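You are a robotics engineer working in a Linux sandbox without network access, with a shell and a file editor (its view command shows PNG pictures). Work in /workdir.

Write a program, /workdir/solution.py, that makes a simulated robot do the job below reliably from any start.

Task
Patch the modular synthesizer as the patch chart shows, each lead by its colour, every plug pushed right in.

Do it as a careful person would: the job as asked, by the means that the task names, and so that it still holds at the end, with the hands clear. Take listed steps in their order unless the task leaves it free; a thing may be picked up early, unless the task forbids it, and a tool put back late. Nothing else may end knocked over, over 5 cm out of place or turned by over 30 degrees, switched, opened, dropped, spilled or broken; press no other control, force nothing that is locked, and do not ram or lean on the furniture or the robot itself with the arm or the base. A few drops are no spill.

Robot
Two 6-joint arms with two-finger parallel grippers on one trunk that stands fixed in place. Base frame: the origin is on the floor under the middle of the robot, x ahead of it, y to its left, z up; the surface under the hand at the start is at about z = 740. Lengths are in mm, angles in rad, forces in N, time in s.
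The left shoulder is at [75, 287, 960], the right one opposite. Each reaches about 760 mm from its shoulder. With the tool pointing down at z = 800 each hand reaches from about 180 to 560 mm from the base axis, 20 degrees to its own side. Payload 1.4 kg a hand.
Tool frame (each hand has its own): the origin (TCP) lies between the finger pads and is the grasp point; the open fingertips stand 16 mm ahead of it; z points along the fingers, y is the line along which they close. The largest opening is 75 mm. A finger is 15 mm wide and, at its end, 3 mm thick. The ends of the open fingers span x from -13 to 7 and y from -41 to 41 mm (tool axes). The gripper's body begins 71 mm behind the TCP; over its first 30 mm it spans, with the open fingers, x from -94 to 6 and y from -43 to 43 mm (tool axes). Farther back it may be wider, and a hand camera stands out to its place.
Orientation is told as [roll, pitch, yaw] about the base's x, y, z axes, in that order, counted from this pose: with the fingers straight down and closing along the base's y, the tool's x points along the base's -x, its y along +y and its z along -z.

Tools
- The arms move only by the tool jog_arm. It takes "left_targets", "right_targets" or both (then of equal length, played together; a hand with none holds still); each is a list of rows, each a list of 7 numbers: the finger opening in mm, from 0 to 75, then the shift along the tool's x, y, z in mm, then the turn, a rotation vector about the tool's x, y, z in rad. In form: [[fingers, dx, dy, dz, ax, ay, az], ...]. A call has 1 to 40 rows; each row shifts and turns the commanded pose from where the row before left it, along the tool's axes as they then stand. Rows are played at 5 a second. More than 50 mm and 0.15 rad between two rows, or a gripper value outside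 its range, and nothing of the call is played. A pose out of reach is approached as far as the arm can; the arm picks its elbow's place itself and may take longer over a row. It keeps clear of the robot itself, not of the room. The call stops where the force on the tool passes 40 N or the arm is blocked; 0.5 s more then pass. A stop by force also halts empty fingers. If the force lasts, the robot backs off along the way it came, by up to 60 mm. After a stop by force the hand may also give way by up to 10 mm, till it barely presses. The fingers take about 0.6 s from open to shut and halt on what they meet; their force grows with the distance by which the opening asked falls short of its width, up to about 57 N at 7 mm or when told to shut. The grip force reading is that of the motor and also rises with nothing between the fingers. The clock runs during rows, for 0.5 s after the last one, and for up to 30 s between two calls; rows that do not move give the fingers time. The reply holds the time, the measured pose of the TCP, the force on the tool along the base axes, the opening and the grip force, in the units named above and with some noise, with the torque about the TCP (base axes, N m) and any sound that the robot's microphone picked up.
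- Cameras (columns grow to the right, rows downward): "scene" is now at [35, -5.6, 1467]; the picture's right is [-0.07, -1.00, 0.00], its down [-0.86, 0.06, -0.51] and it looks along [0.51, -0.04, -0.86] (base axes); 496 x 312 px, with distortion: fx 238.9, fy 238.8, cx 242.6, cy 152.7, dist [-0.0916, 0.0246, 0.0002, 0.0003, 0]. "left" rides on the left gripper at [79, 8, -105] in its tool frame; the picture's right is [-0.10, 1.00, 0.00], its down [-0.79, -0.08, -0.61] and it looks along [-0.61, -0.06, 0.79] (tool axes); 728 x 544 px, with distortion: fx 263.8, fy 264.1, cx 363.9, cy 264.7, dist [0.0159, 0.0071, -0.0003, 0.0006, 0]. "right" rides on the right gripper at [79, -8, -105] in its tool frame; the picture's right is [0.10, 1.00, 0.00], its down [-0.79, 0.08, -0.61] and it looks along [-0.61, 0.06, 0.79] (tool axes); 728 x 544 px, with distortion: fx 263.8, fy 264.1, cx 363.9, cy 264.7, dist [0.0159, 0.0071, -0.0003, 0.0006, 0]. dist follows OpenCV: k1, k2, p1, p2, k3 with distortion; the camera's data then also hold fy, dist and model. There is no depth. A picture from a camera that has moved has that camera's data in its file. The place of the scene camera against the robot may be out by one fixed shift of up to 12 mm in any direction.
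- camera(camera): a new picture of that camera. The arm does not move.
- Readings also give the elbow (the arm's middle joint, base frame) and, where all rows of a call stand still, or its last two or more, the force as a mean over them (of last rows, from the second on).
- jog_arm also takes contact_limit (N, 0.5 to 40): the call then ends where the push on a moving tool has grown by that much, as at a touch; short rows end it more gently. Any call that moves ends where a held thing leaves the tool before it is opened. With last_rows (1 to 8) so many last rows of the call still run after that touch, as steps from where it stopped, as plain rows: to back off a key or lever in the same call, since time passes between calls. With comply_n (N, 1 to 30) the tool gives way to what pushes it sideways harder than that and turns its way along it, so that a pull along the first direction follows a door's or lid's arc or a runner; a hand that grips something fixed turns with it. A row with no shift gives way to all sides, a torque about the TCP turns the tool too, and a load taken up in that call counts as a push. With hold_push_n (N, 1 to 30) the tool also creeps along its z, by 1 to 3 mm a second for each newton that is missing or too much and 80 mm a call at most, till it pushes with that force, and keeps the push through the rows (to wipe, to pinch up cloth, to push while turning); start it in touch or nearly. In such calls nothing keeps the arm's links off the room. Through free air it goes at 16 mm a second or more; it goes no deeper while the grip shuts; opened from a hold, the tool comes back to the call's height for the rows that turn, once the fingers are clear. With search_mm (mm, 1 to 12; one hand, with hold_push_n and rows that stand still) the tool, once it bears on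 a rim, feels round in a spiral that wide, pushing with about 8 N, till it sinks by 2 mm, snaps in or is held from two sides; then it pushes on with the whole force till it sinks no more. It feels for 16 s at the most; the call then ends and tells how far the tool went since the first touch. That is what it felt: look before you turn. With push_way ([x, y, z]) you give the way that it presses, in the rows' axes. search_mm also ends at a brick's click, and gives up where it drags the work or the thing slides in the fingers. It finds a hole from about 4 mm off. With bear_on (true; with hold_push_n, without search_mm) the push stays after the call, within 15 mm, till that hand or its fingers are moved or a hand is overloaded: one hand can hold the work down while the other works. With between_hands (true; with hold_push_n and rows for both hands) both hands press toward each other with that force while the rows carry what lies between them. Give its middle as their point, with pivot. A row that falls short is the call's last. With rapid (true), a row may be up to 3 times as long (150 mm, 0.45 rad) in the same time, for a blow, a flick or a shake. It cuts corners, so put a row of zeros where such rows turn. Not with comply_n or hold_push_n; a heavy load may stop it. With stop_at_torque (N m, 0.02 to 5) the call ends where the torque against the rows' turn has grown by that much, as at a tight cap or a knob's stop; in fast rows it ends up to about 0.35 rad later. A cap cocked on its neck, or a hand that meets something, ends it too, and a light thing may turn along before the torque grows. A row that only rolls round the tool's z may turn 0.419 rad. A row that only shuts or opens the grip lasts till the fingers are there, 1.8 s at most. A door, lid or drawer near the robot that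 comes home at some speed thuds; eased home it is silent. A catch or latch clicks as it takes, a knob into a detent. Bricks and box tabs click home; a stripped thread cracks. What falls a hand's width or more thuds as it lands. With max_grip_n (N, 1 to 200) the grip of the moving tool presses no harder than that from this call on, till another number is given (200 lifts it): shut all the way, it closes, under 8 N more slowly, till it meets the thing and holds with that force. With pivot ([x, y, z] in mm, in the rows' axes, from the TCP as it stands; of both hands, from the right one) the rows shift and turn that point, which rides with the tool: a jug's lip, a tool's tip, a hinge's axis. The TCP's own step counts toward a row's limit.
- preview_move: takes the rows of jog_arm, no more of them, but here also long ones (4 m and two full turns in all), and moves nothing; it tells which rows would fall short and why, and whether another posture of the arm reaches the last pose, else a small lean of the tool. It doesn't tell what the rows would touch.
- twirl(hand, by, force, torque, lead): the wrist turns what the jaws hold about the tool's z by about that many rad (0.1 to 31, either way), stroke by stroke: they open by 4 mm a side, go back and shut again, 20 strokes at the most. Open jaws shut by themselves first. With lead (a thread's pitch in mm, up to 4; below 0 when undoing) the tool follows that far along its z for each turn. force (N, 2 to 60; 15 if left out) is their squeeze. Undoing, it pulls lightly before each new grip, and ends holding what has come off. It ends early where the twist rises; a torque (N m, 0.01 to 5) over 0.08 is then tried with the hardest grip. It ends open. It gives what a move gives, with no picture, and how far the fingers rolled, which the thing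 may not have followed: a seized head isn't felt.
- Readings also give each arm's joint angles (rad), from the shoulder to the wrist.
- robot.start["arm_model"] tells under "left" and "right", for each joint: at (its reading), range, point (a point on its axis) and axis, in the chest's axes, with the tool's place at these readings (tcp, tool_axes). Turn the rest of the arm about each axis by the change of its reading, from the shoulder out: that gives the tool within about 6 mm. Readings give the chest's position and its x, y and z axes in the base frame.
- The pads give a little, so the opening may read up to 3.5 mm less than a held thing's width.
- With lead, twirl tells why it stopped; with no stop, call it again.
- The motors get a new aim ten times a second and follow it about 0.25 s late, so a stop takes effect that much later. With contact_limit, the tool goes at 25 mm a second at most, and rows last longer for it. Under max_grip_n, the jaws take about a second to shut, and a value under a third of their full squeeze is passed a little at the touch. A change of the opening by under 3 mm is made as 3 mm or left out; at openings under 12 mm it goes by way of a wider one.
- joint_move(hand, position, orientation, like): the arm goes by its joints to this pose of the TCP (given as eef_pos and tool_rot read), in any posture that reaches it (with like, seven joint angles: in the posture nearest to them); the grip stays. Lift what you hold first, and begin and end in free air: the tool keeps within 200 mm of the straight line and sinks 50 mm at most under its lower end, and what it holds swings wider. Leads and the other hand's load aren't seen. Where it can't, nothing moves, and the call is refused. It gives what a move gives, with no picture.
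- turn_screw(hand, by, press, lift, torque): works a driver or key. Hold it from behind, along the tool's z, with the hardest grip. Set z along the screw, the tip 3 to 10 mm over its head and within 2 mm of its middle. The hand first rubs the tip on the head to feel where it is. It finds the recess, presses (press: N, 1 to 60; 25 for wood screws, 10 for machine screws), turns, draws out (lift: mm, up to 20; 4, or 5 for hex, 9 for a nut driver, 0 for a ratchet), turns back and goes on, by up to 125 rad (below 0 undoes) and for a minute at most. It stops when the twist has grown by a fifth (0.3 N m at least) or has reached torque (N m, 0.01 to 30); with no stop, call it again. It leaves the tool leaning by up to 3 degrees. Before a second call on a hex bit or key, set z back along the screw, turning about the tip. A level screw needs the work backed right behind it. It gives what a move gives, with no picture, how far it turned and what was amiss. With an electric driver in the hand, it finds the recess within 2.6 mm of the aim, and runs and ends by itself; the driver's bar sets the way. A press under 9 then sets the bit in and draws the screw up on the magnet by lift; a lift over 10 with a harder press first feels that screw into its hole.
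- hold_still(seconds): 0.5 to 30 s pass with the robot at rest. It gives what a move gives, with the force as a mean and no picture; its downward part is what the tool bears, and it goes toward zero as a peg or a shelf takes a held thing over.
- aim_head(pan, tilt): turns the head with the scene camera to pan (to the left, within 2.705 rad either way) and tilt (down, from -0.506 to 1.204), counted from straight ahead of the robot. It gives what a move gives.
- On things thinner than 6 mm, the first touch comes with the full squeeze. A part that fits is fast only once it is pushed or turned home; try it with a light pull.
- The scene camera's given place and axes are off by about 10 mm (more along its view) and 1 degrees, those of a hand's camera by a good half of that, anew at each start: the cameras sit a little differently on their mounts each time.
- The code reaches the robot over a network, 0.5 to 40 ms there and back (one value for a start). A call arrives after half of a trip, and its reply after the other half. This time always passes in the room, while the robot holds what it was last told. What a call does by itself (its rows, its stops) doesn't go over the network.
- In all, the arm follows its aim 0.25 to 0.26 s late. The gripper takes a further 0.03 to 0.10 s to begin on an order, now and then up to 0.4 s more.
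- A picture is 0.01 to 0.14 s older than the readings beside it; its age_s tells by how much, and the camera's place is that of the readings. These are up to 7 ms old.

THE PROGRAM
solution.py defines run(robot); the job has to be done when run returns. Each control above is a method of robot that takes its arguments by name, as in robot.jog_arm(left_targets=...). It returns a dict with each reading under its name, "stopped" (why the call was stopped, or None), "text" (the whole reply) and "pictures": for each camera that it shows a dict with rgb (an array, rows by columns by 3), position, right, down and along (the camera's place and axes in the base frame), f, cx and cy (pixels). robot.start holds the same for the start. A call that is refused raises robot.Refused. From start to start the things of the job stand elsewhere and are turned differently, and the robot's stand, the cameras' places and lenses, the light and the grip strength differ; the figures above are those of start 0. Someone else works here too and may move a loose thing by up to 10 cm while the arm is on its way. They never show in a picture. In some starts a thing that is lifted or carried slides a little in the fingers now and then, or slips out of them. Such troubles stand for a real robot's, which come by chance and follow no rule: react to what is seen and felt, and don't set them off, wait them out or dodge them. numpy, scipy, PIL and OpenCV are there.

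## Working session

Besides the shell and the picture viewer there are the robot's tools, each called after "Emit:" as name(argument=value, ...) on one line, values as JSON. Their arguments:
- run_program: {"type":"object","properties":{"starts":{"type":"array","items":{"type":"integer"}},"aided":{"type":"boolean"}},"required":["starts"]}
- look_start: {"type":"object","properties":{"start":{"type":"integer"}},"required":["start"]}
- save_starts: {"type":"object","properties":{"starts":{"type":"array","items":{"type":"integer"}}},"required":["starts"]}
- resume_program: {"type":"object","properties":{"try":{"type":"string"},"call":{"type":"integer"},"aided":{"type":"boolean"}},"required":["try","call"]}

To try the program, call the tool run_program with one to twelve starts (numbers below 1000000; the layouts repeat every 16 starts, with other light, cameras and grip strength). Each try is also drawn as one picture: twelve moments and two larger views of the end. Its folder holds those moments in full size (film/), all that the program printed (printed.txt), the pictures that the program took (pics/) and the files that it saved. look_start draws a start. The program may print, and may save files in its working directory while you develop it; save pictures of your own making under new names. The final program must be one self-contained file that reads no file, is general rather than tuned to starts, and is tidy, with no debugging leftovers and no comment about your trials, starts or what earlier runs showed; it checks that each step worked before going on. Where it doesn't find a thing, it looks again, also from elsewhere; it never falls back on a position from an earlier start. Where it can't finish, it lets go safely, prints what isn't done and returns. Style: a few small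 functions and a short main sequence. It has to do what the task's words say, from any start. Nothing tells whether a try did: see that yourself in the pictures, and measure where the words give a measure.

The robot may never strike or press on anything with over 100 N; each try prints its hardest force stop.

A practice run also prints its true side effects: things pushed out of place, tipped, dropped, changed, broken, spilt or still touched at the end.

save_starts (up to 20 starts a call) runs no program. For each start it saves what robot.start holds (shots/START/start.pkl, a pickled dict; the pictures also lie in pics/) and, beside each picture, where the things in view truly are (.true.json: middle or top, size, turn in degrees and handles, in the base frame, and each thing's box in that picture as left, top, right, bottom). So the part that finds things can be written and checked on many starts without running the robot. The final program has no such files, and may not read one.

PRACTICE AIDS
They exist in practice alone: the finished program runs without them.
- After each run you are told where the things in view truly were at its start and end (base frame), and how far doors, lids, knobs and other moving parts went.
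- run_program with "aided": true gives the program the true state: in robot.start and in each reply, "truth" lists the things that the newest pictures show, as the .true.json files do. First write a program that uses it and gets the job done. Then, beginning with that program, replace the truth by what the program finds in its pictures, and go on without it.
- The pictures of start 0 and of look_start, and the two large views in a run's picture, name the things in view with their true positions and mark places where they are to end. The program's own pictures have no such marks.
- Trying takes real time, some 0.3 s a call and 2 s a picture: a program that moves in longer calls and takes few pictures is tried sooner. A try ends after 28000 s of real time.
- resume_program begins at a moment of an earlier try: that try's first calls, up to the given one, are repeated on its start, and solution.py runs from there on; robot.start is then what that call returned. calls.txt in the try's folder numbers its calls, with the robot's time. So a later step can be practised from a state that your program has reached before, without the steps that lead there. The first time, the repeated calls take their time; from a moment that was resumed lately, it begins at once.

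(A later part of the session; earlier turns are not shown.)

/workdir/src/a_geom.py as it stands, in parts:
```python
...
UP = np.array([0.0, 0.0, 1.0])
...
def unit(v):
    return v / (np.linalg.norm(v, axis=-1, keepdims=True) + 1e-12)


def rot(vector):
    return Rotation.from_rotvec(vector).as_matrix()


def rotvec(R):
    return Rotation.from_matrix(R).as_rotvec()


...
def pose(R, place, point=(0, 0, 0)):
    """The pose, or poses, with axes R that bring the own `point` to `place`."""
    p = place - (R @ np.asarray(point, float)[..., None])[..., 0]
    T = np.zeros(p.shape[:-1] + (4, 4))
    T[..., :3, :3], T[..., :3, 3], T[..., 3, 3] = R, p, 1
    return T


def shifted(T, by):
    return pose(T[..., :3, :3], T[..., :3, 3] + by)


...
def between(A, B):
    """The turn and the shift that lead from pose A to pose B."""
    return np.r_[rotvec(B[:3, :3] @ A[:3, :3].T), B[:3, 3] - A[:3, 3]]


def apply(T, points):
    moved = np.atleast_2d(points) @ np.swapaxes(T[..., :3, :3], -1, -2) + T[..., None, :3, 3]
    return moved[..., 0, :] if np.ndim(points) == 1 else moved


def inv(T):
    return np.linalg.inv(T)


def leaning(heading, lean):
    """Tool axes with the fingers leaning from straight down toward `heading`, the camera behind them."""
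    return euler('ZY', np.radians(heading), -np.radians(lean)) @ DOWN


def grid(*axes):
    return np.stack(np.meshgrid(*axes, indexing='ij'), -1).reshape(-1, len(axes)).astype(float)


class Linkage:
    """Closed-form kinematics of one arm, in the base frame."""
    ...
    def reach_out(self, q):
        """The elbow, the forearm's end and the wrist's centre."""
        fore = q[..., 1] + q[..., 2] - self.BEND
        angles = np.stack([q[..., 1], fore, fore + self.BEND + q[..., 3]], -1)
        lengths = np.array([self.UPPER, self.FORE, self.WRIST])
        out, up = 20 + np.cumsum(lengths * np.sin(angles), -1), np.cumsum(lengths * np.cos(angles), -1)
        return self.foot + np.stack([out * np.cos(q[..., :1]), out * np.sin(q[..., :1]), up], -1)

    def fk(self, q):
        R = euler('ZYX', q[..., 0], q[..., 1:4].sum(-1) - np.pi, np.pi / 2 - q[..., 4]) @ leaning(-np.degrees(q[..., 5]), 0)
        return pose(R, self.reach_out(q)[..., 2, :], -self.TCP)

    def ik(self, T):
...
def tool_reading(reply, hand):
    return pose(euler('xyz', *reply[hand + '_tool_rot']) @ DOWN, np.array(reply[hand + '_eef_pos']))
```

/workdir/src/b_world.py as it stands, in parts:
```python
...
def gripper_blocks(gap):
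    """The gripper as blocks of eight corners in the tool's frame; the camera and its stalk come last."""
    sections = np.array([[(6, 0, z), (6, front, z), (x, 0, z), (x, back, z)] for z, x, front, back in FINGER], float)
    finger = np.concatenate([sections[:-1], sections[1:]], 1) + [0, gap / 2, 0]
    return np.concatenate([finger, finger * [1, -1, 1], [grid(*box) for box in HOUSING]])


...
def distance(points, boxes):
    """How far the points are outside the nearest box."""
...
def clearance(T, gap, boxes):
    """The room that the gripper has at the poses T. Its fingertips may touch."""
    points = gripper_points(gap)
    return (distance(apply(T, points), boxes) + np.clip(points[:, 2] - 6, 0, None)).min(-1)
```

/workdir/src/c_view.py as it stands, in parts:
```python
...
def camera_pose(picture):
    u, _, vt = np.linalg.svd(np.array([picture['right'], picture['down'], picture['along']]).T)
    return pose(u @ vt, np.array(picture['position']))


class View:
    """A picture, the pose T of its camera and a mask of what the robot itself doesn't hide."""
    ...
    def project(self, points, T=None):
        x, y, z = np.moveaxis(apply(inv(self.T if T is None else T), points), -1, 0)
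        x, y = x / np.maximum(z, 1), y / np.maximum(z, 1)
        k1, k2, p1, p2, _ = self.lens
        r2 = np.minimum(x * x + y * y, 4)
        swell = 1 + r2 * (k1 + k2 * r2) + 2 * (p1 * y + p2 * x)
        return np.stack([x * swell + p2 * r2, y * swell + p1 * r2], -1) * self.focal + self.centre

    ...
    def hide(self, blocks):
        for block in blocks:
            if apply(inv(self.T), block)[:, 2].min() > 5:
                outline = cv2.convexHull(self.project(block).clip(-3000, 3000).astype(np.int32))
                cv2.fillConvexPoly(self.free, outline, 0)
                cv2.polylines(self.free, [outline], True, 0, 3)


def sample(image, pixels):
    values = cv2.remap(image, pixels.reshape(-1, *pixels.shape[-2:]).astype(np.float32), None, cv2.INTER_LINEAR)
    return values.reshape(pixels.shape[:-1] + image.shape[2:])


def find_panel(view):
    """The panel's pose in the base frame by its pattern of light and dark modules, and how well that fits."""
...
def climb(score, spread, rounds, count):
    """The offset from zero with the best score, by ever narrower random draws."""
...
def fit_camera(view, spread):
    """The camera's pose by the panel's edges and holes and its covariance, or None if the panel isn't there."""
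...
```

```bash
cd /workdir && cat > src/d_plug.py <<'E'


# ---------------------------------------------------------------- plugs in the pictures

# Colours as (log red/green, log blue/green): the leads, and the wood, panel and wall behind them.
TINTS = {'red': (1.15, -0.17), 'yellow': (0.24, -1.5), 'blue': (-0.39, 0.56), 'green': (-0.75, -0.65), 'pink': (0.68, 0.32)}
BACKDROPS = [(0.22, -0.33), (0.08, -0.08), (-0.15, 0.25), (0.38, 0.1), (0.55, -0.35)]


def colour_map(view, colour):
    """How much each pixel is of the lead's colour, from -1 to 1; 0 where the robot is in the way."""
    tint = view.log[..., ::2] - view.log[..., 1:2]
    share = np.ones_like(view.free)
    for other in BACKDROPS + [t for name, t in TINTS.items() if name != colour]:
        way = np.float32(TINTS[colour]) - np.float32(other)
        share = np.minimum(share, (tint - np.float32(other)) @ (way / (way @ way)))
    return np.clip((share - 0.45) / 0.3, -1, 1) * view.free


def outline_probes():
    """Points in and around a plug's outline: along it, across it, toward its rim; the sign; the part."""
    sides = [(s, side * t, 0, sign, 0) for s in (-11, -7, -3, 1, 5, 9, 11.5) for side in (-1, 1)
             for t, sign in ((4.2, 1), (6.8, -1))]
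    end = [(s, t, np.sqrt(30 - t * t), sign, 1) for t in (-3.2, 0, 3.2) for s, sign in ((11.7, 1), (14.3, -1), (8, 1), (18, -1))]
    tail = [(s, 0, 0, 1, 2) for s in (-13, -15, -18, -21, -24, -27)] + [(s, t, 0, -1, 2) for s in (-17, -21, -25) for t in (-5.6, 5.6)]
    rows = np.array(sides + end + tail)
    return rows[:, :3], rows[:, 3], rows[:, 4]


PROBES, PROBE_SIGNS, PROBE_PARTS = outline_probes()


def probe(view, colours, middles, axes):
    """How well each probe agrees with the picture, for plugs with these middles and axes (toward the pin)."""
    ray = middles - view.T[:3, 3]
    across = unit(np.cross(axes, ray))
    rim = np.cross(across, axes) * -np.sign((axes * ray).sum(-1, keepdims=True))
    return sample(colours, view.project(middles[:, None] + PROBES @ np.stack([axes, across, rim], 1))) * PROBE_SIGNS


def plug_frame(axis):
    """Axes with z along the plug and x as far upward as can be."""
    y = unit(np.cross(axis, UP + [1e-3, 0, 0]))
    return np.stack([np.cross(y, axis), y, axis], -1)


class Plug:
    def __init__(self, middle, axis, score=0.0):
        self.middle, self.axis, self.score = middle, axis, score

    def moved(self, T):
        return Plug(apply(T, self.middle), T[:3, :3] @ self.axis, self.score)

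    def along(self, mm):
        return self.middle + np.multiply.outer(mm, self.axis)

    def refit(self, sights, spread=(3, 3, 3, 0.25, 0.25), pull=0.002):
        """The plug near this one that fits the sights, pairs of a view and its colour map, best."""
        frame = plug_frame(self.axis)

        def vary(d):
            return self.middle + d[:, :3], unit(self.axis + d[:, 3:] @ frame[:, :2].T)

        def score(d, _):
            middles, axes = vary(d)
            sunk = np.maximum(4.5 - distance(middles, FIXTURES[:2]) + 0 * np.abs(axes[:, 2]), 0)
            fit = sum(probe(*sight, middles, axes).mean(1) for sight in sights)
            return fit - 0.05 * sunk - pull * ((d / spread) ** 2).sum(1)

        middles, axes = vary(climb(score, spread, 9, 360)[None])
        agree = np.array([probe(*sight, middles, axes)[0] for sight in sights])
        best_two = np.sort([agree[:, PROBE_PARTS == part].mean(1) for part in range(3)])[:, -2:]
        plug = Plug(middles[0], axes[0], best_two.mean(1).min())
        plug.parts = best_two.mean(1)
        return plug


def find_plugs(sights):
    """The plugs that at least two of the sights show, the best first."""
    space = grid(np.arange(-340, 196, 4), np.arange(-440, 440, 4), np.arange(TABLE + RADIUS, 40, 5))
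    widths = []
    for view, colours in sights:
        thick = cv2.distanceTransform((colours > 0).astype(np.uint8), cv2.DIST_L2, 5)
        depth = (space - view.T[:3, 3]) @ view.T[:3, 2]
        radius = sample(thick, view.project(space).reshape(-1, 220, 2)).ravel() * depth / view.focal[0]
        widths.append(np.minimum(radius, 3 * RADIUS - 1.5 * radius))
    width = np.sort(widths, 0)[-2] * (distance(space, FIXTURES[:2]) > 2)
    space, width = space[width > 3.2], width[width > 3.2]
    ways = unit(np.random.default_rng(0).normal(size=(1500, 3)) * [1, 1, 0.7])
    plugs = []
    for _ in range(10):
        if not len(space):
            break
        spot = space[np.argmax(width)]
        middles = spot + ways * np.resize([-10, -5, 0, 5, 10], (len(ways), 1))
        best = np.argmax(sum(probe(*sight, middles, ways).mean(1) for sight in sights))
        fits = [Plug(middles[best], sign * ways[best]).refit(sights) for sign in (1, -1)]
        plug = max(fits, key=lambda fit: fit.score)
        if all(np.linalg.norm(plug.middle - other.middle) > 8 for other in plugs):
            plugs.append(plug)
        near = np.linalg.norm(space[:, None] - np.vstack([spot, plug.along([-16, -8, 0, 8])]), axis=-1).min(1) < 11
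        space, width = space[~near], width[~near]
    return sorted(plugs, key=lambda plug: -plug.score)
E
cat > src/e_arm.py <<'E'


# ---------------------------------------------------------------- the arms

class Arm:
    """One arm. From its camera's pictures of the panel it learns its own errors: the offsets of its six joints,
    the turn and shift of its camera on the mount, and the turn and shift of the panel."""
    DOUBT = np.r_[0.015, 0.02, 0.025, 0.04, 0.04, 0.04, [0.012] * 3, [4] * 3, 0.03, 15, 15, 4]
    FRICTION = np.array([3, 13, 7, 7, 4, 4]) / 1000    # how far the joints trail their aim, rad
    STIFFNESS = np.array([80, 80, 80, 10, 10, 10]) * 1000    # N mm / rad

    def __init__(self, robot, hand):
        self.robot, self.hand, self.side = robot, hand, 1 if hand == 'left' else -1
        self.linkage = Linkage(self.side)
        self.reply, self.gap, self.other = robot.start, 75, None
        self.joints = self.aim = self.linkage.ik(tool_reading(self.reply, hand))
        self.given_mount = inv(tool_reading(self.reply, hand)) @ camera_pose(self.reply['pictures'][hand])
        self.given_panel = pose(np.eye(3), PANEL_HEIGHT * UP)
        self.errors, self.cov, self.sag = np.zeros(16), np.diag(self.DOUBT ** 2), np.zeros(6)

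    def panel(self, errors=None):
        errors = self.errors if errors is None else errors
        return self.given_panel @ pose(rot(errors[12] * UP), errors[13:])

    def mount(self, errors=None):
        errors = self.errors if errors is None else errors
        return self.given_mount @ pose(rot(errors[6:9]), errors[9:12])

    def tool(self, joints=None, errors=None):
        errors = self.errors if errors is None else errors
        return inv(self.panel(errors)) @ self.linkage.fk((self.joints if joints is None else joints) + errors[:6])

    def solve(self, T):
        return self.linkage.ik(self.panel() @ T) - self.errors[:6]

    def slack(self, T):
        return self.linkage.slack(self.solve(T))

    def width(self):
        return self.reply[self.hand + '_finger_gap']

    def bones(self, joints):
        """Points along the forearm and the wrist."""
        ends = apply(inv(self.panel()), self.linkage.reach_out(joints + self.errors[:6]))
        return np.array([[1, 0, 0], [.75, .25, 0], [.5, .5, 0], [.25, .75, 0], [0, 1, 0], [0, .5, .5], [0, 0, 1]]) @ ends

    def blocks(self, joints=None):
        joints = self.joints if joints is None else joints
        return np.concatenate([apply(self.tool(joints), gripper_blocks(self.width()).reshape(-1, 3)).reshape(-1, 8, 3),
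                               self.bones(joints)[:, None] + grid(*[(-40, 40)] * 3)])

    def boxes(self, joints=None):
        """The arm as obstacles to the other one."""
        blocks = self.blocks(joints)
        return list(zip(blocks.min(1), blocks.max(1)))

    def learn(self, residual, noise):
        """A Kalman step that brings residual(errors) toward zero."""
        errors = self.errors
        for _ in range(3):
            off = residual(errors)
            slopes = np.stack([off - residual(errors + d) for d in 1e-5 * np.eye(16)], 1) / 1e-5
            gain = self.cov @ slopes.T @ inv(slopes @ self.cov @ slopes.T + noise)
            errors = self.errors + gain @ (off + slopes @ (errors - self.errors))
        self.errors, self.cov = errors, self.cov - gain @ slopes @ self.cov

    def look(self, learn=True):
        """A view from the hand's camera, placed by the panel where that shows."""
        picture = self.robot.camera(camera=self.hand)['pictures'][self.hand]
        self.joints = self.linkage.ik(camera_pose(picture) @ inv(self.given_mount))

        def camera(errors):
            return self.tool(None, errors) @ self.mount(errors)

        view = View(picture, camera(self.errors))
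        view.hide(np.concatenate([self.blocks()[:10], self.other.blocks()]))
        slopes = np.stack([between(view.T, camera(self.errors + d)) for d in 1e-5 * np.eye(16)], 1) / 1e-5
        wobble = np.diag(np.repeat([0.004, 0.8], 3) ** 2)
        doubt = slopes @ self.cov @ slopes.T + wobble
        fit = fit_camera(view, 1.5 * np.sqrt(np.diag(doubt)))
        view.placed = False
        if fit:
            off = between(view.T, fit[0])
            view.off, view.chi = off, off @ inv(doubt + fit[1]) @ off
            view.placed = view.chi < 60
        if view.placed:
            view.T = fit[0]
            if learn:
                self.learn(lambda errors: between(camera(errors), view.T), fit[1] + wobble)
        return view

    def play(self, path, gap=None):
        """Send the aim along a path of joint angles, a row to each. True if nothing stopped it."""
        self.gap = self.gap if gap is None else gap
        for first in range(0, len(path), 40):
            part = np.vstack([self.aim, path[first:first + 40]])
            poses = self.linkage.fk(part)
            steps = inv(poses[:-1]) @ poses[1:]
            rows = np.c_[np.full(len(steps), self.gap), steps[:, :3, 3], rotvec(steps[:, :3, :3])]
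            self.reply = self.robot.jog_arm(**{self.hand + '_targets': rows.tolist()})
            self.joints, self.aim = self.linkage.ik(tool_reading(self.reply, self.hand)), part[-1]
            if self.reply['stopped'] or 'out of reach' in self.reply['text']:
                self.aim = self.joints
                return False
        return True

    def grip(self, gap):
        return self.play([self.aim] * 5, gap)

    def sweep(self, corners, pace, gap=None):
        """Play a path through these joint angles at about `pace` mm a row, easing in and out."""
        corners = np.vstack([self.aim, np.clip(corners, self.linkage.LOW - 0.04, self.linkage.HIGH + 0.04)])
        cost = np.r_[0, np.cumsum(np.linalg.norm(np.diff(corners, axis=0) * [500, 500, 400, 350, 350, 300], axis=1))] + 1e-9
        t = np.linspace(0, 1, int(1.3 * cost[-1] / pace) + 3)[1:]
        at = cost[-1] * (0.5 * t + 0.5 * t * t * (3 - 2 * t))
        return self.play(np.stack([np.interp(at, cost, angles) for angles in corners.T], 1), gap)

    def line(self, goal, start=None):
        """Poses on the way to the goal: the grip goes straight while the joints turn the tool evenly."""
        start = self.tool() if start is None else start
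        turns = self.tool(np.linspace(self.solve(start), self.solve(goal), 25))[:, :3, :3]
        return pose(turns, np.linspace(apply(start, HOLD), apply(goal, HOLD), 25), HOLD)

    def travel(self, goal, boxes, room, pace=35, gap=None):
        """Go to the goal, rising on the way as far as it takes to keep `room` from the boxes."""
        way, lifts = self.line(goal), np.arange(0, 320, 10)
        clear = np.array([clearance(shifted(way, lift * UP), 40, boxes) >= room for lift in lifts])
        clear[-1] = True
        need = lifts[np.argmax(clear, 0)]
        need = np.minimum(np.maximum.accumulate(need), np.maximum.accumulate(need[::-1])[::-1])
        poses = np.concatenate([shifted(way[0], np.outer(np.linspace(0, need[0], 6), UP)[:, None][:, 0]),
                                shifted(way, np.outer(need, UP)),
                                shifted(way[-1], np.outer(np.linspace(need[-1], 0, 6), UP))])
        return self.sweep(self.solve(poses[1:]) + self.sag, pace, gap)

    def load(self, joints, point, force):
        """How far the aim must lie beyond the joints for the tool's `point` to press with this force."""
        return (self.panel()[:3, :3] @ force) @ self.linkage.slopes(joints, point) / self.STIFFNESS

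    def nudge(self, goal, pace=5, extra=0):
        """A short straight move with allowance for the joints' friction."""
        target, before = self.solve(goal), self.joints
        ahead = self.sag + self.FRICTION * np.clip((target - before) / 0.006, -1, 1)
        way = self.solve(self.line(goal)[4::5])
        return self.sweep(way + ahead + np.linspace(0.2, 1, 5)[:, None] * extra, pace)

    def settle(self, goal, point, tolerance, tries=6):
        """Bring the tool's `point` to within the tolerance of its place at the goal, in free air."""
        for _ in range(tries):
            if np.linalg.norm((apply(goal, point) - apply(self.tool(), point)) / tolerance) < 1:
                return True
            before = self.joints
            self.nudge(goal)
            lag, moved = self.aim - self.joints, self.joints - before
            self.sag = self.sag + 0.5 * (np.abs(moved) > 0.003) * (lag - self.FRICTION * np.sign(moved) - self.sag)
            self.sag = np.clip(self.sag, lag - 1.2 * self.FRICTION, lag + 1.2 * self.FRICTION)
        return False

    def park(self):
        """Fold the arm back, high and to its side."""
        return self.sweep([[0.9 * self.side, -0.25, 1.9, 1.2, np.pi / 2, 0]], 40, 75)

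    def viewpoint(self, target, boxes, turn=0, slant=25, far=280, roll=0):
        """The tool pose that shows the target above the fingertips: as near as can be to the wished slant from straight
        down, turn from the arm's own direction (toward its other side), distance and roll of the camera."""
        foot = apply(inv(self.panel()), self.linkage.foot)
        outward = np.degrees(np.arctan2(*(target - foot)[1::-1]))
        change = grid(range(-45, 46, 15), range(-30, 31, 10), range(-40, 121, 40))
        turns, slants, fars = (change + [turn, slant, far]).T
        R = leaning(outward - self.side * turns, slants - 15) @ rot(np.radians(roll) * np.array([-0.26, 0, 0.97]))
        poses = pose(R, target, self.mount()[:3, 3] + np.outer(fars, [-0.26, 0, 0.97]))
        cost = np.abs(change) @ [1, 1.5, 0.3] + 1000 * (self.slack(poses) < 0.05) + 2000 * (clearance(poses, 75, boxes) < 45)
        return poses[np.argmin(cost)]
E
python3 - <<'E'
s=open('/workdir/src/a_geom.py').read()
s=s.replace("""    p = place - (R @ np.asarray(point, float)[..., None])[..., 0]
""","""    p = place - (R @ np.asarray(point, float)[..., None])[..., 0]
""")
open('/workdir/src/a_geom.py','w').write(s)
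s=open('/workdir/src/e_arm.py').read()
s=s.replace("np.outer(np.linspace(0, need[0], 6), UP)[:, None][:, 0])","np.outer(np.linspace(0, need[0], 6), UP))")
open('/workdir/src/e_arm.py','w').write(s)
E
cat > dev/dbg.py <<'E'


# ================= dev only
import pickle, time, sys, os
np.set_printoptions(precision=1, suppress=True, linewidth=170)
LOG = []
TRUTH = {}
_look, _play = Arm.look, Arm.play
def look(self, *a, **k):
    cam = self.robot.camera; got = []
    class R:
        def camera(_, **kw): got.append(cam(**kw)); return got[0]
    robot, self.robot = self.robot, R()
    try: v = _look(self, *a, **k)
    finally: self.robot = robot
    v.n = len(LOG); v.hand = self.hand
    if 'truth' in got[0]:
        TRUTH['now'] = got[0]['truth']
        for t in got[0]['truth']:
            if 'synth' in t['name']: TRUTH['synth'] = t
    p = got[0]['pictures'][self.hand]
    LOG.append(dict(hand=self.hand, pic={k: x for k, x in p.items() if k != 'rgb'}, jpg=cv2.imencode('.png', p['rgb'])[1], T=v.T, placed=v.placed, joints=self.joints, errors=self.errors,
                    tool=self.tool(), mount=self.mount(), panel=self.panel(), given_mount=self.given_mount, given_panel=self.given_panel, blocks=np.concatenate([self.blocks(), self.other.blocks()]), truth=got[0].get('truth'), gap=self.width(), time=got[0].get('time_s')))
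    print(f'  look#{v.n} {self.hand} t={got[0].get("time_s")}', tuple(int(x) for x in v.fit), (v.off * np.repeat([57.3, 1], 3), round(v.chi)) if hasattr(v, 'off') else '', '' if v.placed else 'UNPLACED')
    return v
def play(self, *a, **k):
    ok = _play(self, *a, **k)
    if not ok: print('  STOP', self.hand, self.reply['time_s'], [l for l in self.reply['text'].split('\n') if 'reach' in l or 'stop' in l], self.joints * 100)
    if 'heard' in self.reply['text']: print('  ', self.reply['time_s'], [l for l in self.reply['text'].split('\n') if 'heard' in l])
    return ok
Arm.look, Arm.play = look, play
_run = run
def run(robot):
    t0 = time.time()
    try: _run(robot)
    finally:
        pickle.dump(LOG, open('log.pkl', 'wb')); print('real s', round(time.time() - t0), 'cpu', round(time.process_time()))
E
cat > dev/build.sh <<'E'
#!/bin/bash
cd /workdir; cat src/[a-y]_*.py "$@" > solution.py
E
chmod +x dev/build.sh
cat > dev/x1.py <<'E'

def run(robot):
    arms = [Arm(robot, 'left'), Arm(robot, 'right')]
    arms[0].other, arms[1].other = arms[::-1]
    for arm in arms: arm.park()
    robot.aim_head(pan=0, tilt=0.95)
    pic = robot.camera(camera='scene')['pictures']['scene']
    fit, S = find_panel(View(pic, camera_pose(pic)))
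    for arm in arms: arm.given_panel = S
    for arm in arms:
        for y, turn, slant, far, roll in [(40, 0, 30, 300, 0), (80, 30, 35, 260, 0), (100, -30, 30, 250, 0), (40, 0, 55, 230, 0), (80, 0, 15, 250, 60), (80, 0, 15, 250, -60), (-40, 10, 60, 260, 0), (120, -20, 50, 220, 0)]:
            T = arm.viewpoint(np.array([-20, y * arm.side, 0.]), FIXTURES, turn, slant, far, roll)
            arm.travel(T, FIXTURES, 60); arm.look()
        print(arm.errors[:9] * 1000, arm.errors[9:], arm.panel()[:3, 3], TRUTH.get('synth'))
        for x, y, slant, far in [(-160, 120, 25, 340), (130, 60, 35, 330)]:
            T = arm.viewpoint(np.array([x, y * arm.side, TABLE]), FIXTURES, 0, slant, far)
            arm.travel(T, FIXTURES, 60); arm.look()
        arm.park()
E
dev/build.sh dev/x1.py dev/dbg.py
```

```text
(no output)
```

Emit:
run_program(starts=[9,14], aided=true)

```text
start 9: the program ran to its end; ended at 131 s after 48 calls; force stops 0; side effects: none; picture: runs/016_start9/film.png
truly, at the start (base frame, mm): red patch lead middle [389.0, -62.0, 744.0]; red plug middle [431.0, -151.0, 745.0], turned -164.0 degrees; red plug middle [399.0, -156.0, 746.0], turned -163.0 degrees; yellow patch lead middle [350.0, 179.0, 743.0]; yellow plug middle [288.0, 253.0, 745.0], turned 27.0 degrees; yellow plug middle [326.0, 273.0, 745.0], turned 27.0 degrees; blue patch lead middle [695.0, 89.0, 743.0]; blue plug middle [692.0, -8.0, 745.0], turned 166.0 degrees; green patch lead middle [424.0, 190.0, 743.0]; green plug middle [400.0, 284.0, 745.0], turned 2.0 degrees; green plug middle [442.0, 286.0, 745.0], turned 2.0 degrees; pink patch lead middle [388.0, -143.0, 743.0]; pink plug middle [407.0, -239.0, 745.0], turned 179.0 degrees; pink plug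 middle [365.0, -238.0, 745.0], turned -180.0 degrees; roller cap middle [310.0, 500.0, 746.0], turned -90.0 degrees; roller cap middle [310.0, 448.0, 746.0], turned -90.0 degrees
truly, at the end (base frame, mm): red patch lead middle [389.0, -62.0, 744.0]; red plug middle [431.0, -151.0, 745.0], turned -164.0 degrees; red plug middle [399.0, -156.0, 746.0], turned -163.0 degrees; yellow patch lead middle [350.0, 179.0, 743.0]; yellow plug middle [288.0, 253.0, 745.0], turned 27.0 degrees; yellow plug middle [326.0, 273.0, 745.0], turned 27.0 degrees; blue patch lead middle [695.0, 89.0, 743.0]; blue plug middle [692.0, -8.0, 745.0], turned 166.0 degrees; blue plug middle [651.0, 2.0, 745.0], turned 166.0 degrees; green patch lead middle [424.0, 190.0, 743.0]; green plug middle [400.0, 284.0, 745.0], turned 2.0 degrees; green plug middle [442.0, 286.0, 745.0], turned 2.0 degrees; pink patch lead middle [388.0, -143.0, 743.0]; pink plug middle [407.0, -239.0, 745.0], turned 179.0 degrees; pink plug middle [365.0, -238.0, 745.0], turned -180.0 degrees; roller cap middle [310.0, 500.0, 746.0], turned -90.0 degrees
  look#0 left t=None (182, 185, 15) (array([-0.8,  0.9,  1.7, 12.3,  3. , -8.3]), 2) 
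  look#1 left t=None (176, 176, 10) (array([ 0.1,  0.1, -0.3, -1. , -3.5,  0.7]), 3) 
  look#2 left t=None (155, 174, 14) (array([-0.5,  0. ,  0. ,  3.4,  0.7,  0.7]), 3) 
  look#3 left t=None (164, 183, 10) (array([-0. , -0. , -0.2,  0.3,  1.3, -1.1]), 2) 
  look#4 left t=None (178, 183, 13) (array([-0.2,  0.1,  0.1,  0.1,  2. , -0.7]), 2) 
  look#5 left t=None (97, 128, 8) (array([-0.1,  0.1, -0.3,  1.1, -0.9, -0.1]), 2) 
  look#6 left t=None (153, 162, 7) (array([ 0.1, -0.1, -0. ,  0.2,  1.2, -0.2]), 2) 
  look#7 left t=None (145, 173, 13) (array([-0.1, -0.2, -0.4, -0.5, -1.4,  0.7]), 7) 
[  4.2   2.4   8.8  -6.8  12.  -29.6   5.5  -0.5  -2.7] [-0.9  0.6  6.1  0.  -8.5 -7.7  2. ] [553.5  54.3 788. ] {'name': 'modular synthesizer', 'centre': [555.0, 56.0, 770.0], 'size': [430.0, 136.0, 61.0], 'yaw': -90.0, 'tilt': 0, 'foot_top_z': [740.0, 801.0]}
  look#8 left t=None (123, 123, 2) (array([-0.1, -0.2,  0.1,  0.1,  0.7,  0.4]), 1) 
  look#9 left t=None (111, 149, 10) (array([-0. ,  0.1, -0.3, -0.5, -1.4,  0.3]), 4) 
  look#10 right t=None (174, 174, 10) (array([-0.6,  2.4, -0.2, 16. ,  3.1, -4.3]), 2) 
  look#11 right t=None (163, 164, 8) (array([ 0.3,  0.4,  0.3, -1.3,  3.3, -0.3]), 4) 
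  look#12 right t=None (161, 179, 15) (array([-0.1,  0. , -0.2,  0.9,  1.1, -1.1]), 2) 
  look#13 right t=None (154, 170, 8) (array([-0.3, -0.2,  0. ,  0.6, -0.8, -0.1]), 2) 
  look#14 right t=None (154, 169, 13) (array([ 0.1, -0.1,  0.1, -0.5,  0.7,  0.8]), 1) 
  look#15 right t=None (159, 162, 9) (array([ 0.1,  0.3, -0.2, -0.1, -0.1, -1.6]), 4) 
  look#16 right t=None (146, 151, 5) (array([-0.2, -0. ,  0.4, -0.5,  0.2,  0.3]), 3) 
  look#17 right t=None (176, 187, 11) (array([ 0.3, -0.1,  0.5, -0.5,  0.9,  0.5]), 7) 
[ -4.2   7.4  16.8  22.5 -15.7  -4.   -5.8   2.    2.8] [ -0.6   1.7   4.5   0.  -16.8  -5.   -0.6] [545.2  57.  785.4] {'name': 'modular synthesizer', 'centre': [555.0, 56.0, 770.0], 'size': [430.0, 136.0, 61.0], 'yaw': -90.0, 'tilt': 0, 'foot_top_z': [740.0, 801.0]}
  look#18 right t=None (142, 143, 1) (array([-0. ,  0. , -0.1,  0.9, -0.6,  0.4]), 1) 
  look#19 right t=None (125, 161, 10) (array([-0.1,  0.1,  0.1, -1. ,  1.8,  0. ]), 5) 
real s 50 cpu 8

start 14: the program ran to its end; ended at 119 s after 47 calls; force stops 0; side effects: none; picture: runs/016_start14/film.png
truly, at the start (base frame, mm): red patch lead middle [565.0, 161.0, 743.0]; red plug middle [609.0, 74.0, 745.0], turned -165.0 degrees; red plug middle [568.0, 64.0, 745.0], turned -167.0 degrees; yellow patch lead middle [351.0, 203.0, 747.0]; yellow plug middle [255.0, 221.0, 745.0], turned 64.0 degrees; yellow plug middle [273.0, 259.0, 746.0], turned 64.0 degrees; blue patch lead middle [586.0, 431.0, 743.0]; blue plug middle [671.0, 385.0, 745.0], turned -131.0 degrees; blue plug middle [644.0, 353.0, 745.0], turned -131.0 degrees; green patch lead middle [326.0, 420.0, 743.0]; green plug middle [232.0, 441.0, 745.0], turned 62.0 degrees; green plug middle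 [248.0, 479.0, 745.0], turned 66.0 degrees; pink patch lead middle [342.0, 224.0, 743.0]; pink plug middle [407.0, 151.0, 745.0], turned -150.0 degrees; pink plug middle [371.0, 130.0, 745.0], turned -150.0 degrees; modular synthesizer middle [487.0, 326.0, 770.0], turned -40.0 degrees
truly, at the end (base frame, mm): red patch lead middle [565.0, 161.0, 743.0]; red plug middle [609.0, 74.0, 745.0], turned -165.0 degrees; red plug middle [568.0, 64.0, 745.0], turned -167.0 degrees; yellow patch lead middle [351.0, 203.0, 747.0]; yellow plug middle [255.0, 221.0, 745.0], turned 64.0 degrees; yellow plug middle [273.0, 259.0, 746.0], turned 64.0 degrees; blue patch lead middle [586.0, 431.0, 743.0]; blue plug middle [671.0, 385.0, 745.0], turned -131.0 degrees; blue plug middle [644.0, 353.0, 745.0], turned -131.0 degrees; green patch lead middle [326.0, 420.0, 743.0]; green plug middle [232.0, 441.0, 745.0], turned 62.0 degrees; green plug middle [248.0, 479.0, 745.0], turned 66.0 degrees; pink patch lead middle [342.0, 224.0, 743.0]; pink plug middle [407.0, 151.0, 745.0], turned -150.0 degrees; pink plug middle [371.0, 130.0, 745.0], turned -150.0 degrees; full reel middle [191.0, 572.0, 746.0], turned -45.0 degrees
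  look#0 left t=None (173, 174, 8) (array([-0.9,  1.2,  4.5,  6.6, -4.3, -8.2]), 4) 
  look#1 left t=None (171, 178, 8) (array([-0.1,  0.3, -0.2,  0. , -0.5, -1.6]), 2) 
  look#2 left t=None (190, 190, 15) (array([-0.2,  0.1,  0. ,  2.7, -3.3,  0.1]), 4) 
  look#3 left t=None (163, 178, 7) (array([-0.1, -0.1,  0.1, -0.3, -0.5,  0.1]), 1) 
  look#4 left t=None (148, 153, 10) (array([-0.1, -0.3,  0. ,  0.8,  1.3,  0.7]), 1) 
  look#5 left t=None (148, 182, 15) (array([-0.1,  0.2, -0.5,  0.1, -0.3, -1.5]), 7) 
  look#6 left t=None (133, 139, 5) (array([-0.1, -0. ,  0.2, -0.5,  0.5, -0.1]), 1) 
  look#7 left t=None (178, 190, 8) (array([-0.2, -0. , -0.4, -0.2, -1. ,  0.2]), 4) 
[  6.2  -0.9  11.6  -8.7   8.9 -66.9   1.9   2.3  -2.2] [ -2.5  -4.2   2.1  -0.  -14.6  -0.9   1.5] [484.3 323.8 787.5] {'name': 'modular synthesizer', 'centre': [487.0, 326.0, 770.0], 'size': [430.0, 136.0, 61.0], 'yaw': -40.0, 'tilt': 0, 'foot_top_z': [740.0, 801.0]}
  look#8 left t=None (168, 169, 3) (array([ 0.1, -0.4,  0.1,  0. ,  1.3,  0.9]), 4) 
  look#9 left t=None (166, 166, 10) (array([-0.2,  0.3, -0.2, -0.4, -0.6, -1.1]), 5) 
  look#10 right t=None (164, 190, 7) (array([ -2.9,  -0.1,   3.1,  16.7,  -6.5, -11.9]), 5) 
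  look#11 right t=None (151, 190, 4) (array([ 0.3, -0.2,  0.1, -2. ,  4.6,  1.3]), 5) 
  look#12 right t=None (164, 180, 5) (array([-0. ,  0.2,  0.2,  0.7,  0.2, -0.6]), 1) 
  look#13 right t=None (168, 190, 10) (array([-0.1, -0.2,  0.3, -0.2,  1.6, -1.4]), 5) 
  look#14 right t=None (118, 121, 7) (array([-0.2, -0.1, -0.1,  1.2,  4.2,  1. ]), 2) 
  look#15 right t=None (173, 175, 8) (array([-0.1,  0.7, -0.3,  1.3,  0.1, -0.8]), 6) 
  look#16 right t=None (162, 186, 7) (array([-0.2,  0. ,  0.1, -0.3,  1. , -0.6]), 2) 
  look#17 right t=None (113, 147, 5) (array([-0. , -0.2,  0.3, -1.3,  1.6,  0.1]), 5) 
[  2.3   4.9  20.6 -14.2   0.6 -63.6  -8.    3.9  -5.8] [  1.6  -4.9   5.   -0.  -12.5  -2.   -0.3] [486.5 324.7 785.7] {'name': 'modular synthesizer', 'centre': [487.0, 326.0, 770.0], 'size': [430.0, 136.0, 61.0], 'yaw': -40.0, 'tilt': 0, 'foot_top_z': [740.0, 801.0]}
  look#18 right t=None (151, 170, 0) (array([ 0.1, -0.2, -0.1,  1.6,  0.4,  1. ]), 3) 
  look#19 right t=None (153, 189, 11) (array([-0.2, -0.1, -0.4,  0.3, -0.5, -0.6]), 4) 
real s 47 cpu 7
```

```bash
cd /workdir && ls -la . src dev runs | head -120
```

```text
.:
total 72
drwxr-xr-x  9 agent agent  4096 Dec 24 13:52 .
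drwxr-xr-x 22 root  root   4096 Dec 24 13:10 ..
drwxr-xr-x  2 agent agent  4096 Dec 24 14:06 dev
drwxr-xr-x  2 agent agent  4096 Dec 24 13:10 pics
drwxr-xr-x 32 agent agent  4096 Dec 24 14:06 runs
drwxr-xr-x 18 agent agent  4096 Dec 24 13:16 shots
-rw-r--r--  1 agent agent 31813 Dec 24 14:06 solution.py
drwxr-xr-x  2 agent agent  4096 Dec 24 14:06 src
drwxr-xr-x  3 agent agent  4096 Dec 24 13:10 start0
drwxr-xr-x  2 agent agent  4096 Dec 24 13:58 v

dev:
total 3008
drwxr-xr-x 2 agent agent    4096 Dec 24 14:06 .
drwxr-xr-x 9 agent agent    4096 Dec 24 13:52 ..
-rw-r--r-- 1 agent agent    5281 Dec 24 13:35 arm.py
-rw-r--r-- 1 agent agent     691 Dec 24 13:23 base.py
-rwxr-xr-x 1 agent agent      63 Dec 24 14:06 build.sh
-rw-r--r-- 1 agent agent 2945952 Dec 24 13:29 cal1.pkl
-rw-r--r-- 1 agent agent    1933 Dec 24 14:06 dbg.py
-rw-r--r-- 1 agent agent    2067 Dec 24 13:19 kin.py
-rw-r--r-- 1 agent agent     683 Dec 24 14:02 layouts.py
-rw-r--r-- 1 agent agent     247 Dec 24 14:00 lib.py
-rw-r--r-- 1 agent agent    2968 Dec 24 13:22 m1.py
-rw-r--r-- 1 agent agent     605 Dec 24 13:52 m10.py
-rw-r--r-- 1 agent agent     621 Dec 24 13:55 m11.py
-rw-r--r-- 1 agent agent     734 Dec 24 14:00 m12.py
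-rw-r--r-- 1 agent agent    1812 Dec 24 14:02 m13.py
-rw-r--r-- 1 agent agent    1125 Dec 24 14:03 m14.py
-rw-r--r-- 1 agent agent     990 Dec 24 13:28 m2.py
-rw-r--r-- 1 agent agent    1883 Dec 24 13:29 m3.py
-rw-r--r-- 1 agent agent    1007 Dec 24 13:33 m4.py
-rw-r--r-- 1 agent agent     462 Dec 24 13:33 m5.py
-rw-r--r-- 1 agent agent    1449 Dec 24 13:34 m6.py
-rw-r--r-- 1 agent agent     503 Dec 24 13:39 m7.py
-rw-r--r-- 1 agent agent    1270 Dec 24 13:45 m8.py
-rw-r--r-- 1 agent agent     516 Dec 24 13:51 m9.py
-rw-r--r-- 1 agent agent    1082 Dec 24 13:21 mont.py
-rw-r--r-- 1 agent agent    6226 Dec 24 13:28 panel.py
-rw-r--r-- 1 agent agent    2714 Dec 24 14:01 panels.pkl
-rw-r--r-- 1 agent agent    1033 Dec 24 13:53 plot.py
-rw-r--r-- 1 agent agent    2325 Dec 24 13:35 plug.py
-rw-r--r-- 1 agent agent     644 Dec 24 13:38 t_head.py
-rw-r--r-- 1 agent agent    1065 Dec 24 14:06 x1.py

runs:
total 128
drwxr-xr-x 32 agent agent 4096 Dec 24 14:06 .
drwxr-xr-x  9 agent agent 4096 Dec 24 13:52 ..
drwxr-xr-x  3 agent agent 4096 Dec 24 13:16 002_start1
drwxr-xr-x  4 agent agent 4096 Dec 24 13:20 003_start1
drwxr-xr-x  4 agent agent 4096 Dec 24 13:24 004_start1
drwxr-xr-x  4 agent agent 4096 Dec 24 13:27 005_start1
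drwxr-xr-x  4 agent agent 4096 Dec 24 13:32 006_start1
drwxr-xr-x  4 agent agent 4096 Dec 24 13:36 007_start1
drwxr-xr-x  4 agent agent 4096 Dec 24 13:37 008_start1
drwxr-xr-x  4 agent agent 4096 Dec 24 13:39 009_start1
drwxr-xr-x  4 agent agent 4096 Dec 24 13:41 010_start1
drwxr-xr-x  4 agent agent 4096 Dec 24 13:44 011_start1
drwxr-xr-x  4 agent agent 4096 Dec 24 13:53 012_start1
drwxr-xr-x  4 agent agent 4096 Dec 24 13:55 013_start1
drwxr-xr-x  4 agent agent 4096 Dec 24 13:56 014_start14
drwxr-xr-x  4 agent agent 4096 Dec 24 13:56 014_start3
drwxr-xr-x  4 agent agent 4096 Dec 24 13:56 014_start6
drwxr-xr-x  4 agent agent 4096 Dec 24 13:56 014_start9
drwxr-xr-x  4 agent agent 4096 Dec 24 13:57 015_start0
drwxr-xr-x  4 agent agent 4096 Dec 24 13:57 015_start1
drwxr-xr-x  4 agent agent 4096 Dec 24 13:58 015_start10
drwxr-xr-x  4 agent agent 4096 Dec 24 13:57 015_start11
drwxr-xr-x  4 agent agent 4096 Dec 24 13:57 015_start12
drwxr-xr-x  4 agent agent 4096 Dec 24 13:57 015_start13
drwxr-xr-x  4 agent agent 4096 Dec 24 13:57 015_start15
drwxr-xr-x  4 agent agent 4096 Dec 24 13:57 015_start2
drwxr-xr-x  4 agent agent 4096 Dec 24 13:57 015_start4
drwxr-xr-x  4 agent agent 4096 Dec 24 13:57 015_start5
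drwxr-xr-x  4 agent agent 4096 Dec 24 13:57 015_start7
drwxr-xr-x  4 agent agent 4096 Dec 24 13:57 015_start8
drwxr-xr-x  4 agent agent 4096 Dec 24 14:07 016_start14
drwxr-xr-x  4 agent agent 4096 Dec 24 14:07 016_start9

src:
total 48
drwxr-xr-x 2 agent agent 4096 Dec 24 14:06 .
drwxr-xr-x 9 agent agent 4096 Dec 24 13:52 ..
-rw-r--r-- 1 agent agent 4267 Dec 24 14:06 a_geom.py
-rw-r--r-- 1 agent agent 2483 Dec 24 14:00 b_world.py
-rw-r--r-- 1 agent agent 7458 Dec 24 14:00 c_view.py
-rw-r--r-- 1 agent agent 5071 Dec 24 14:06 d_plug.py
-rw-r--r-- 1 agent agent 9536 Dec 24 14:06 e_arm.py
```

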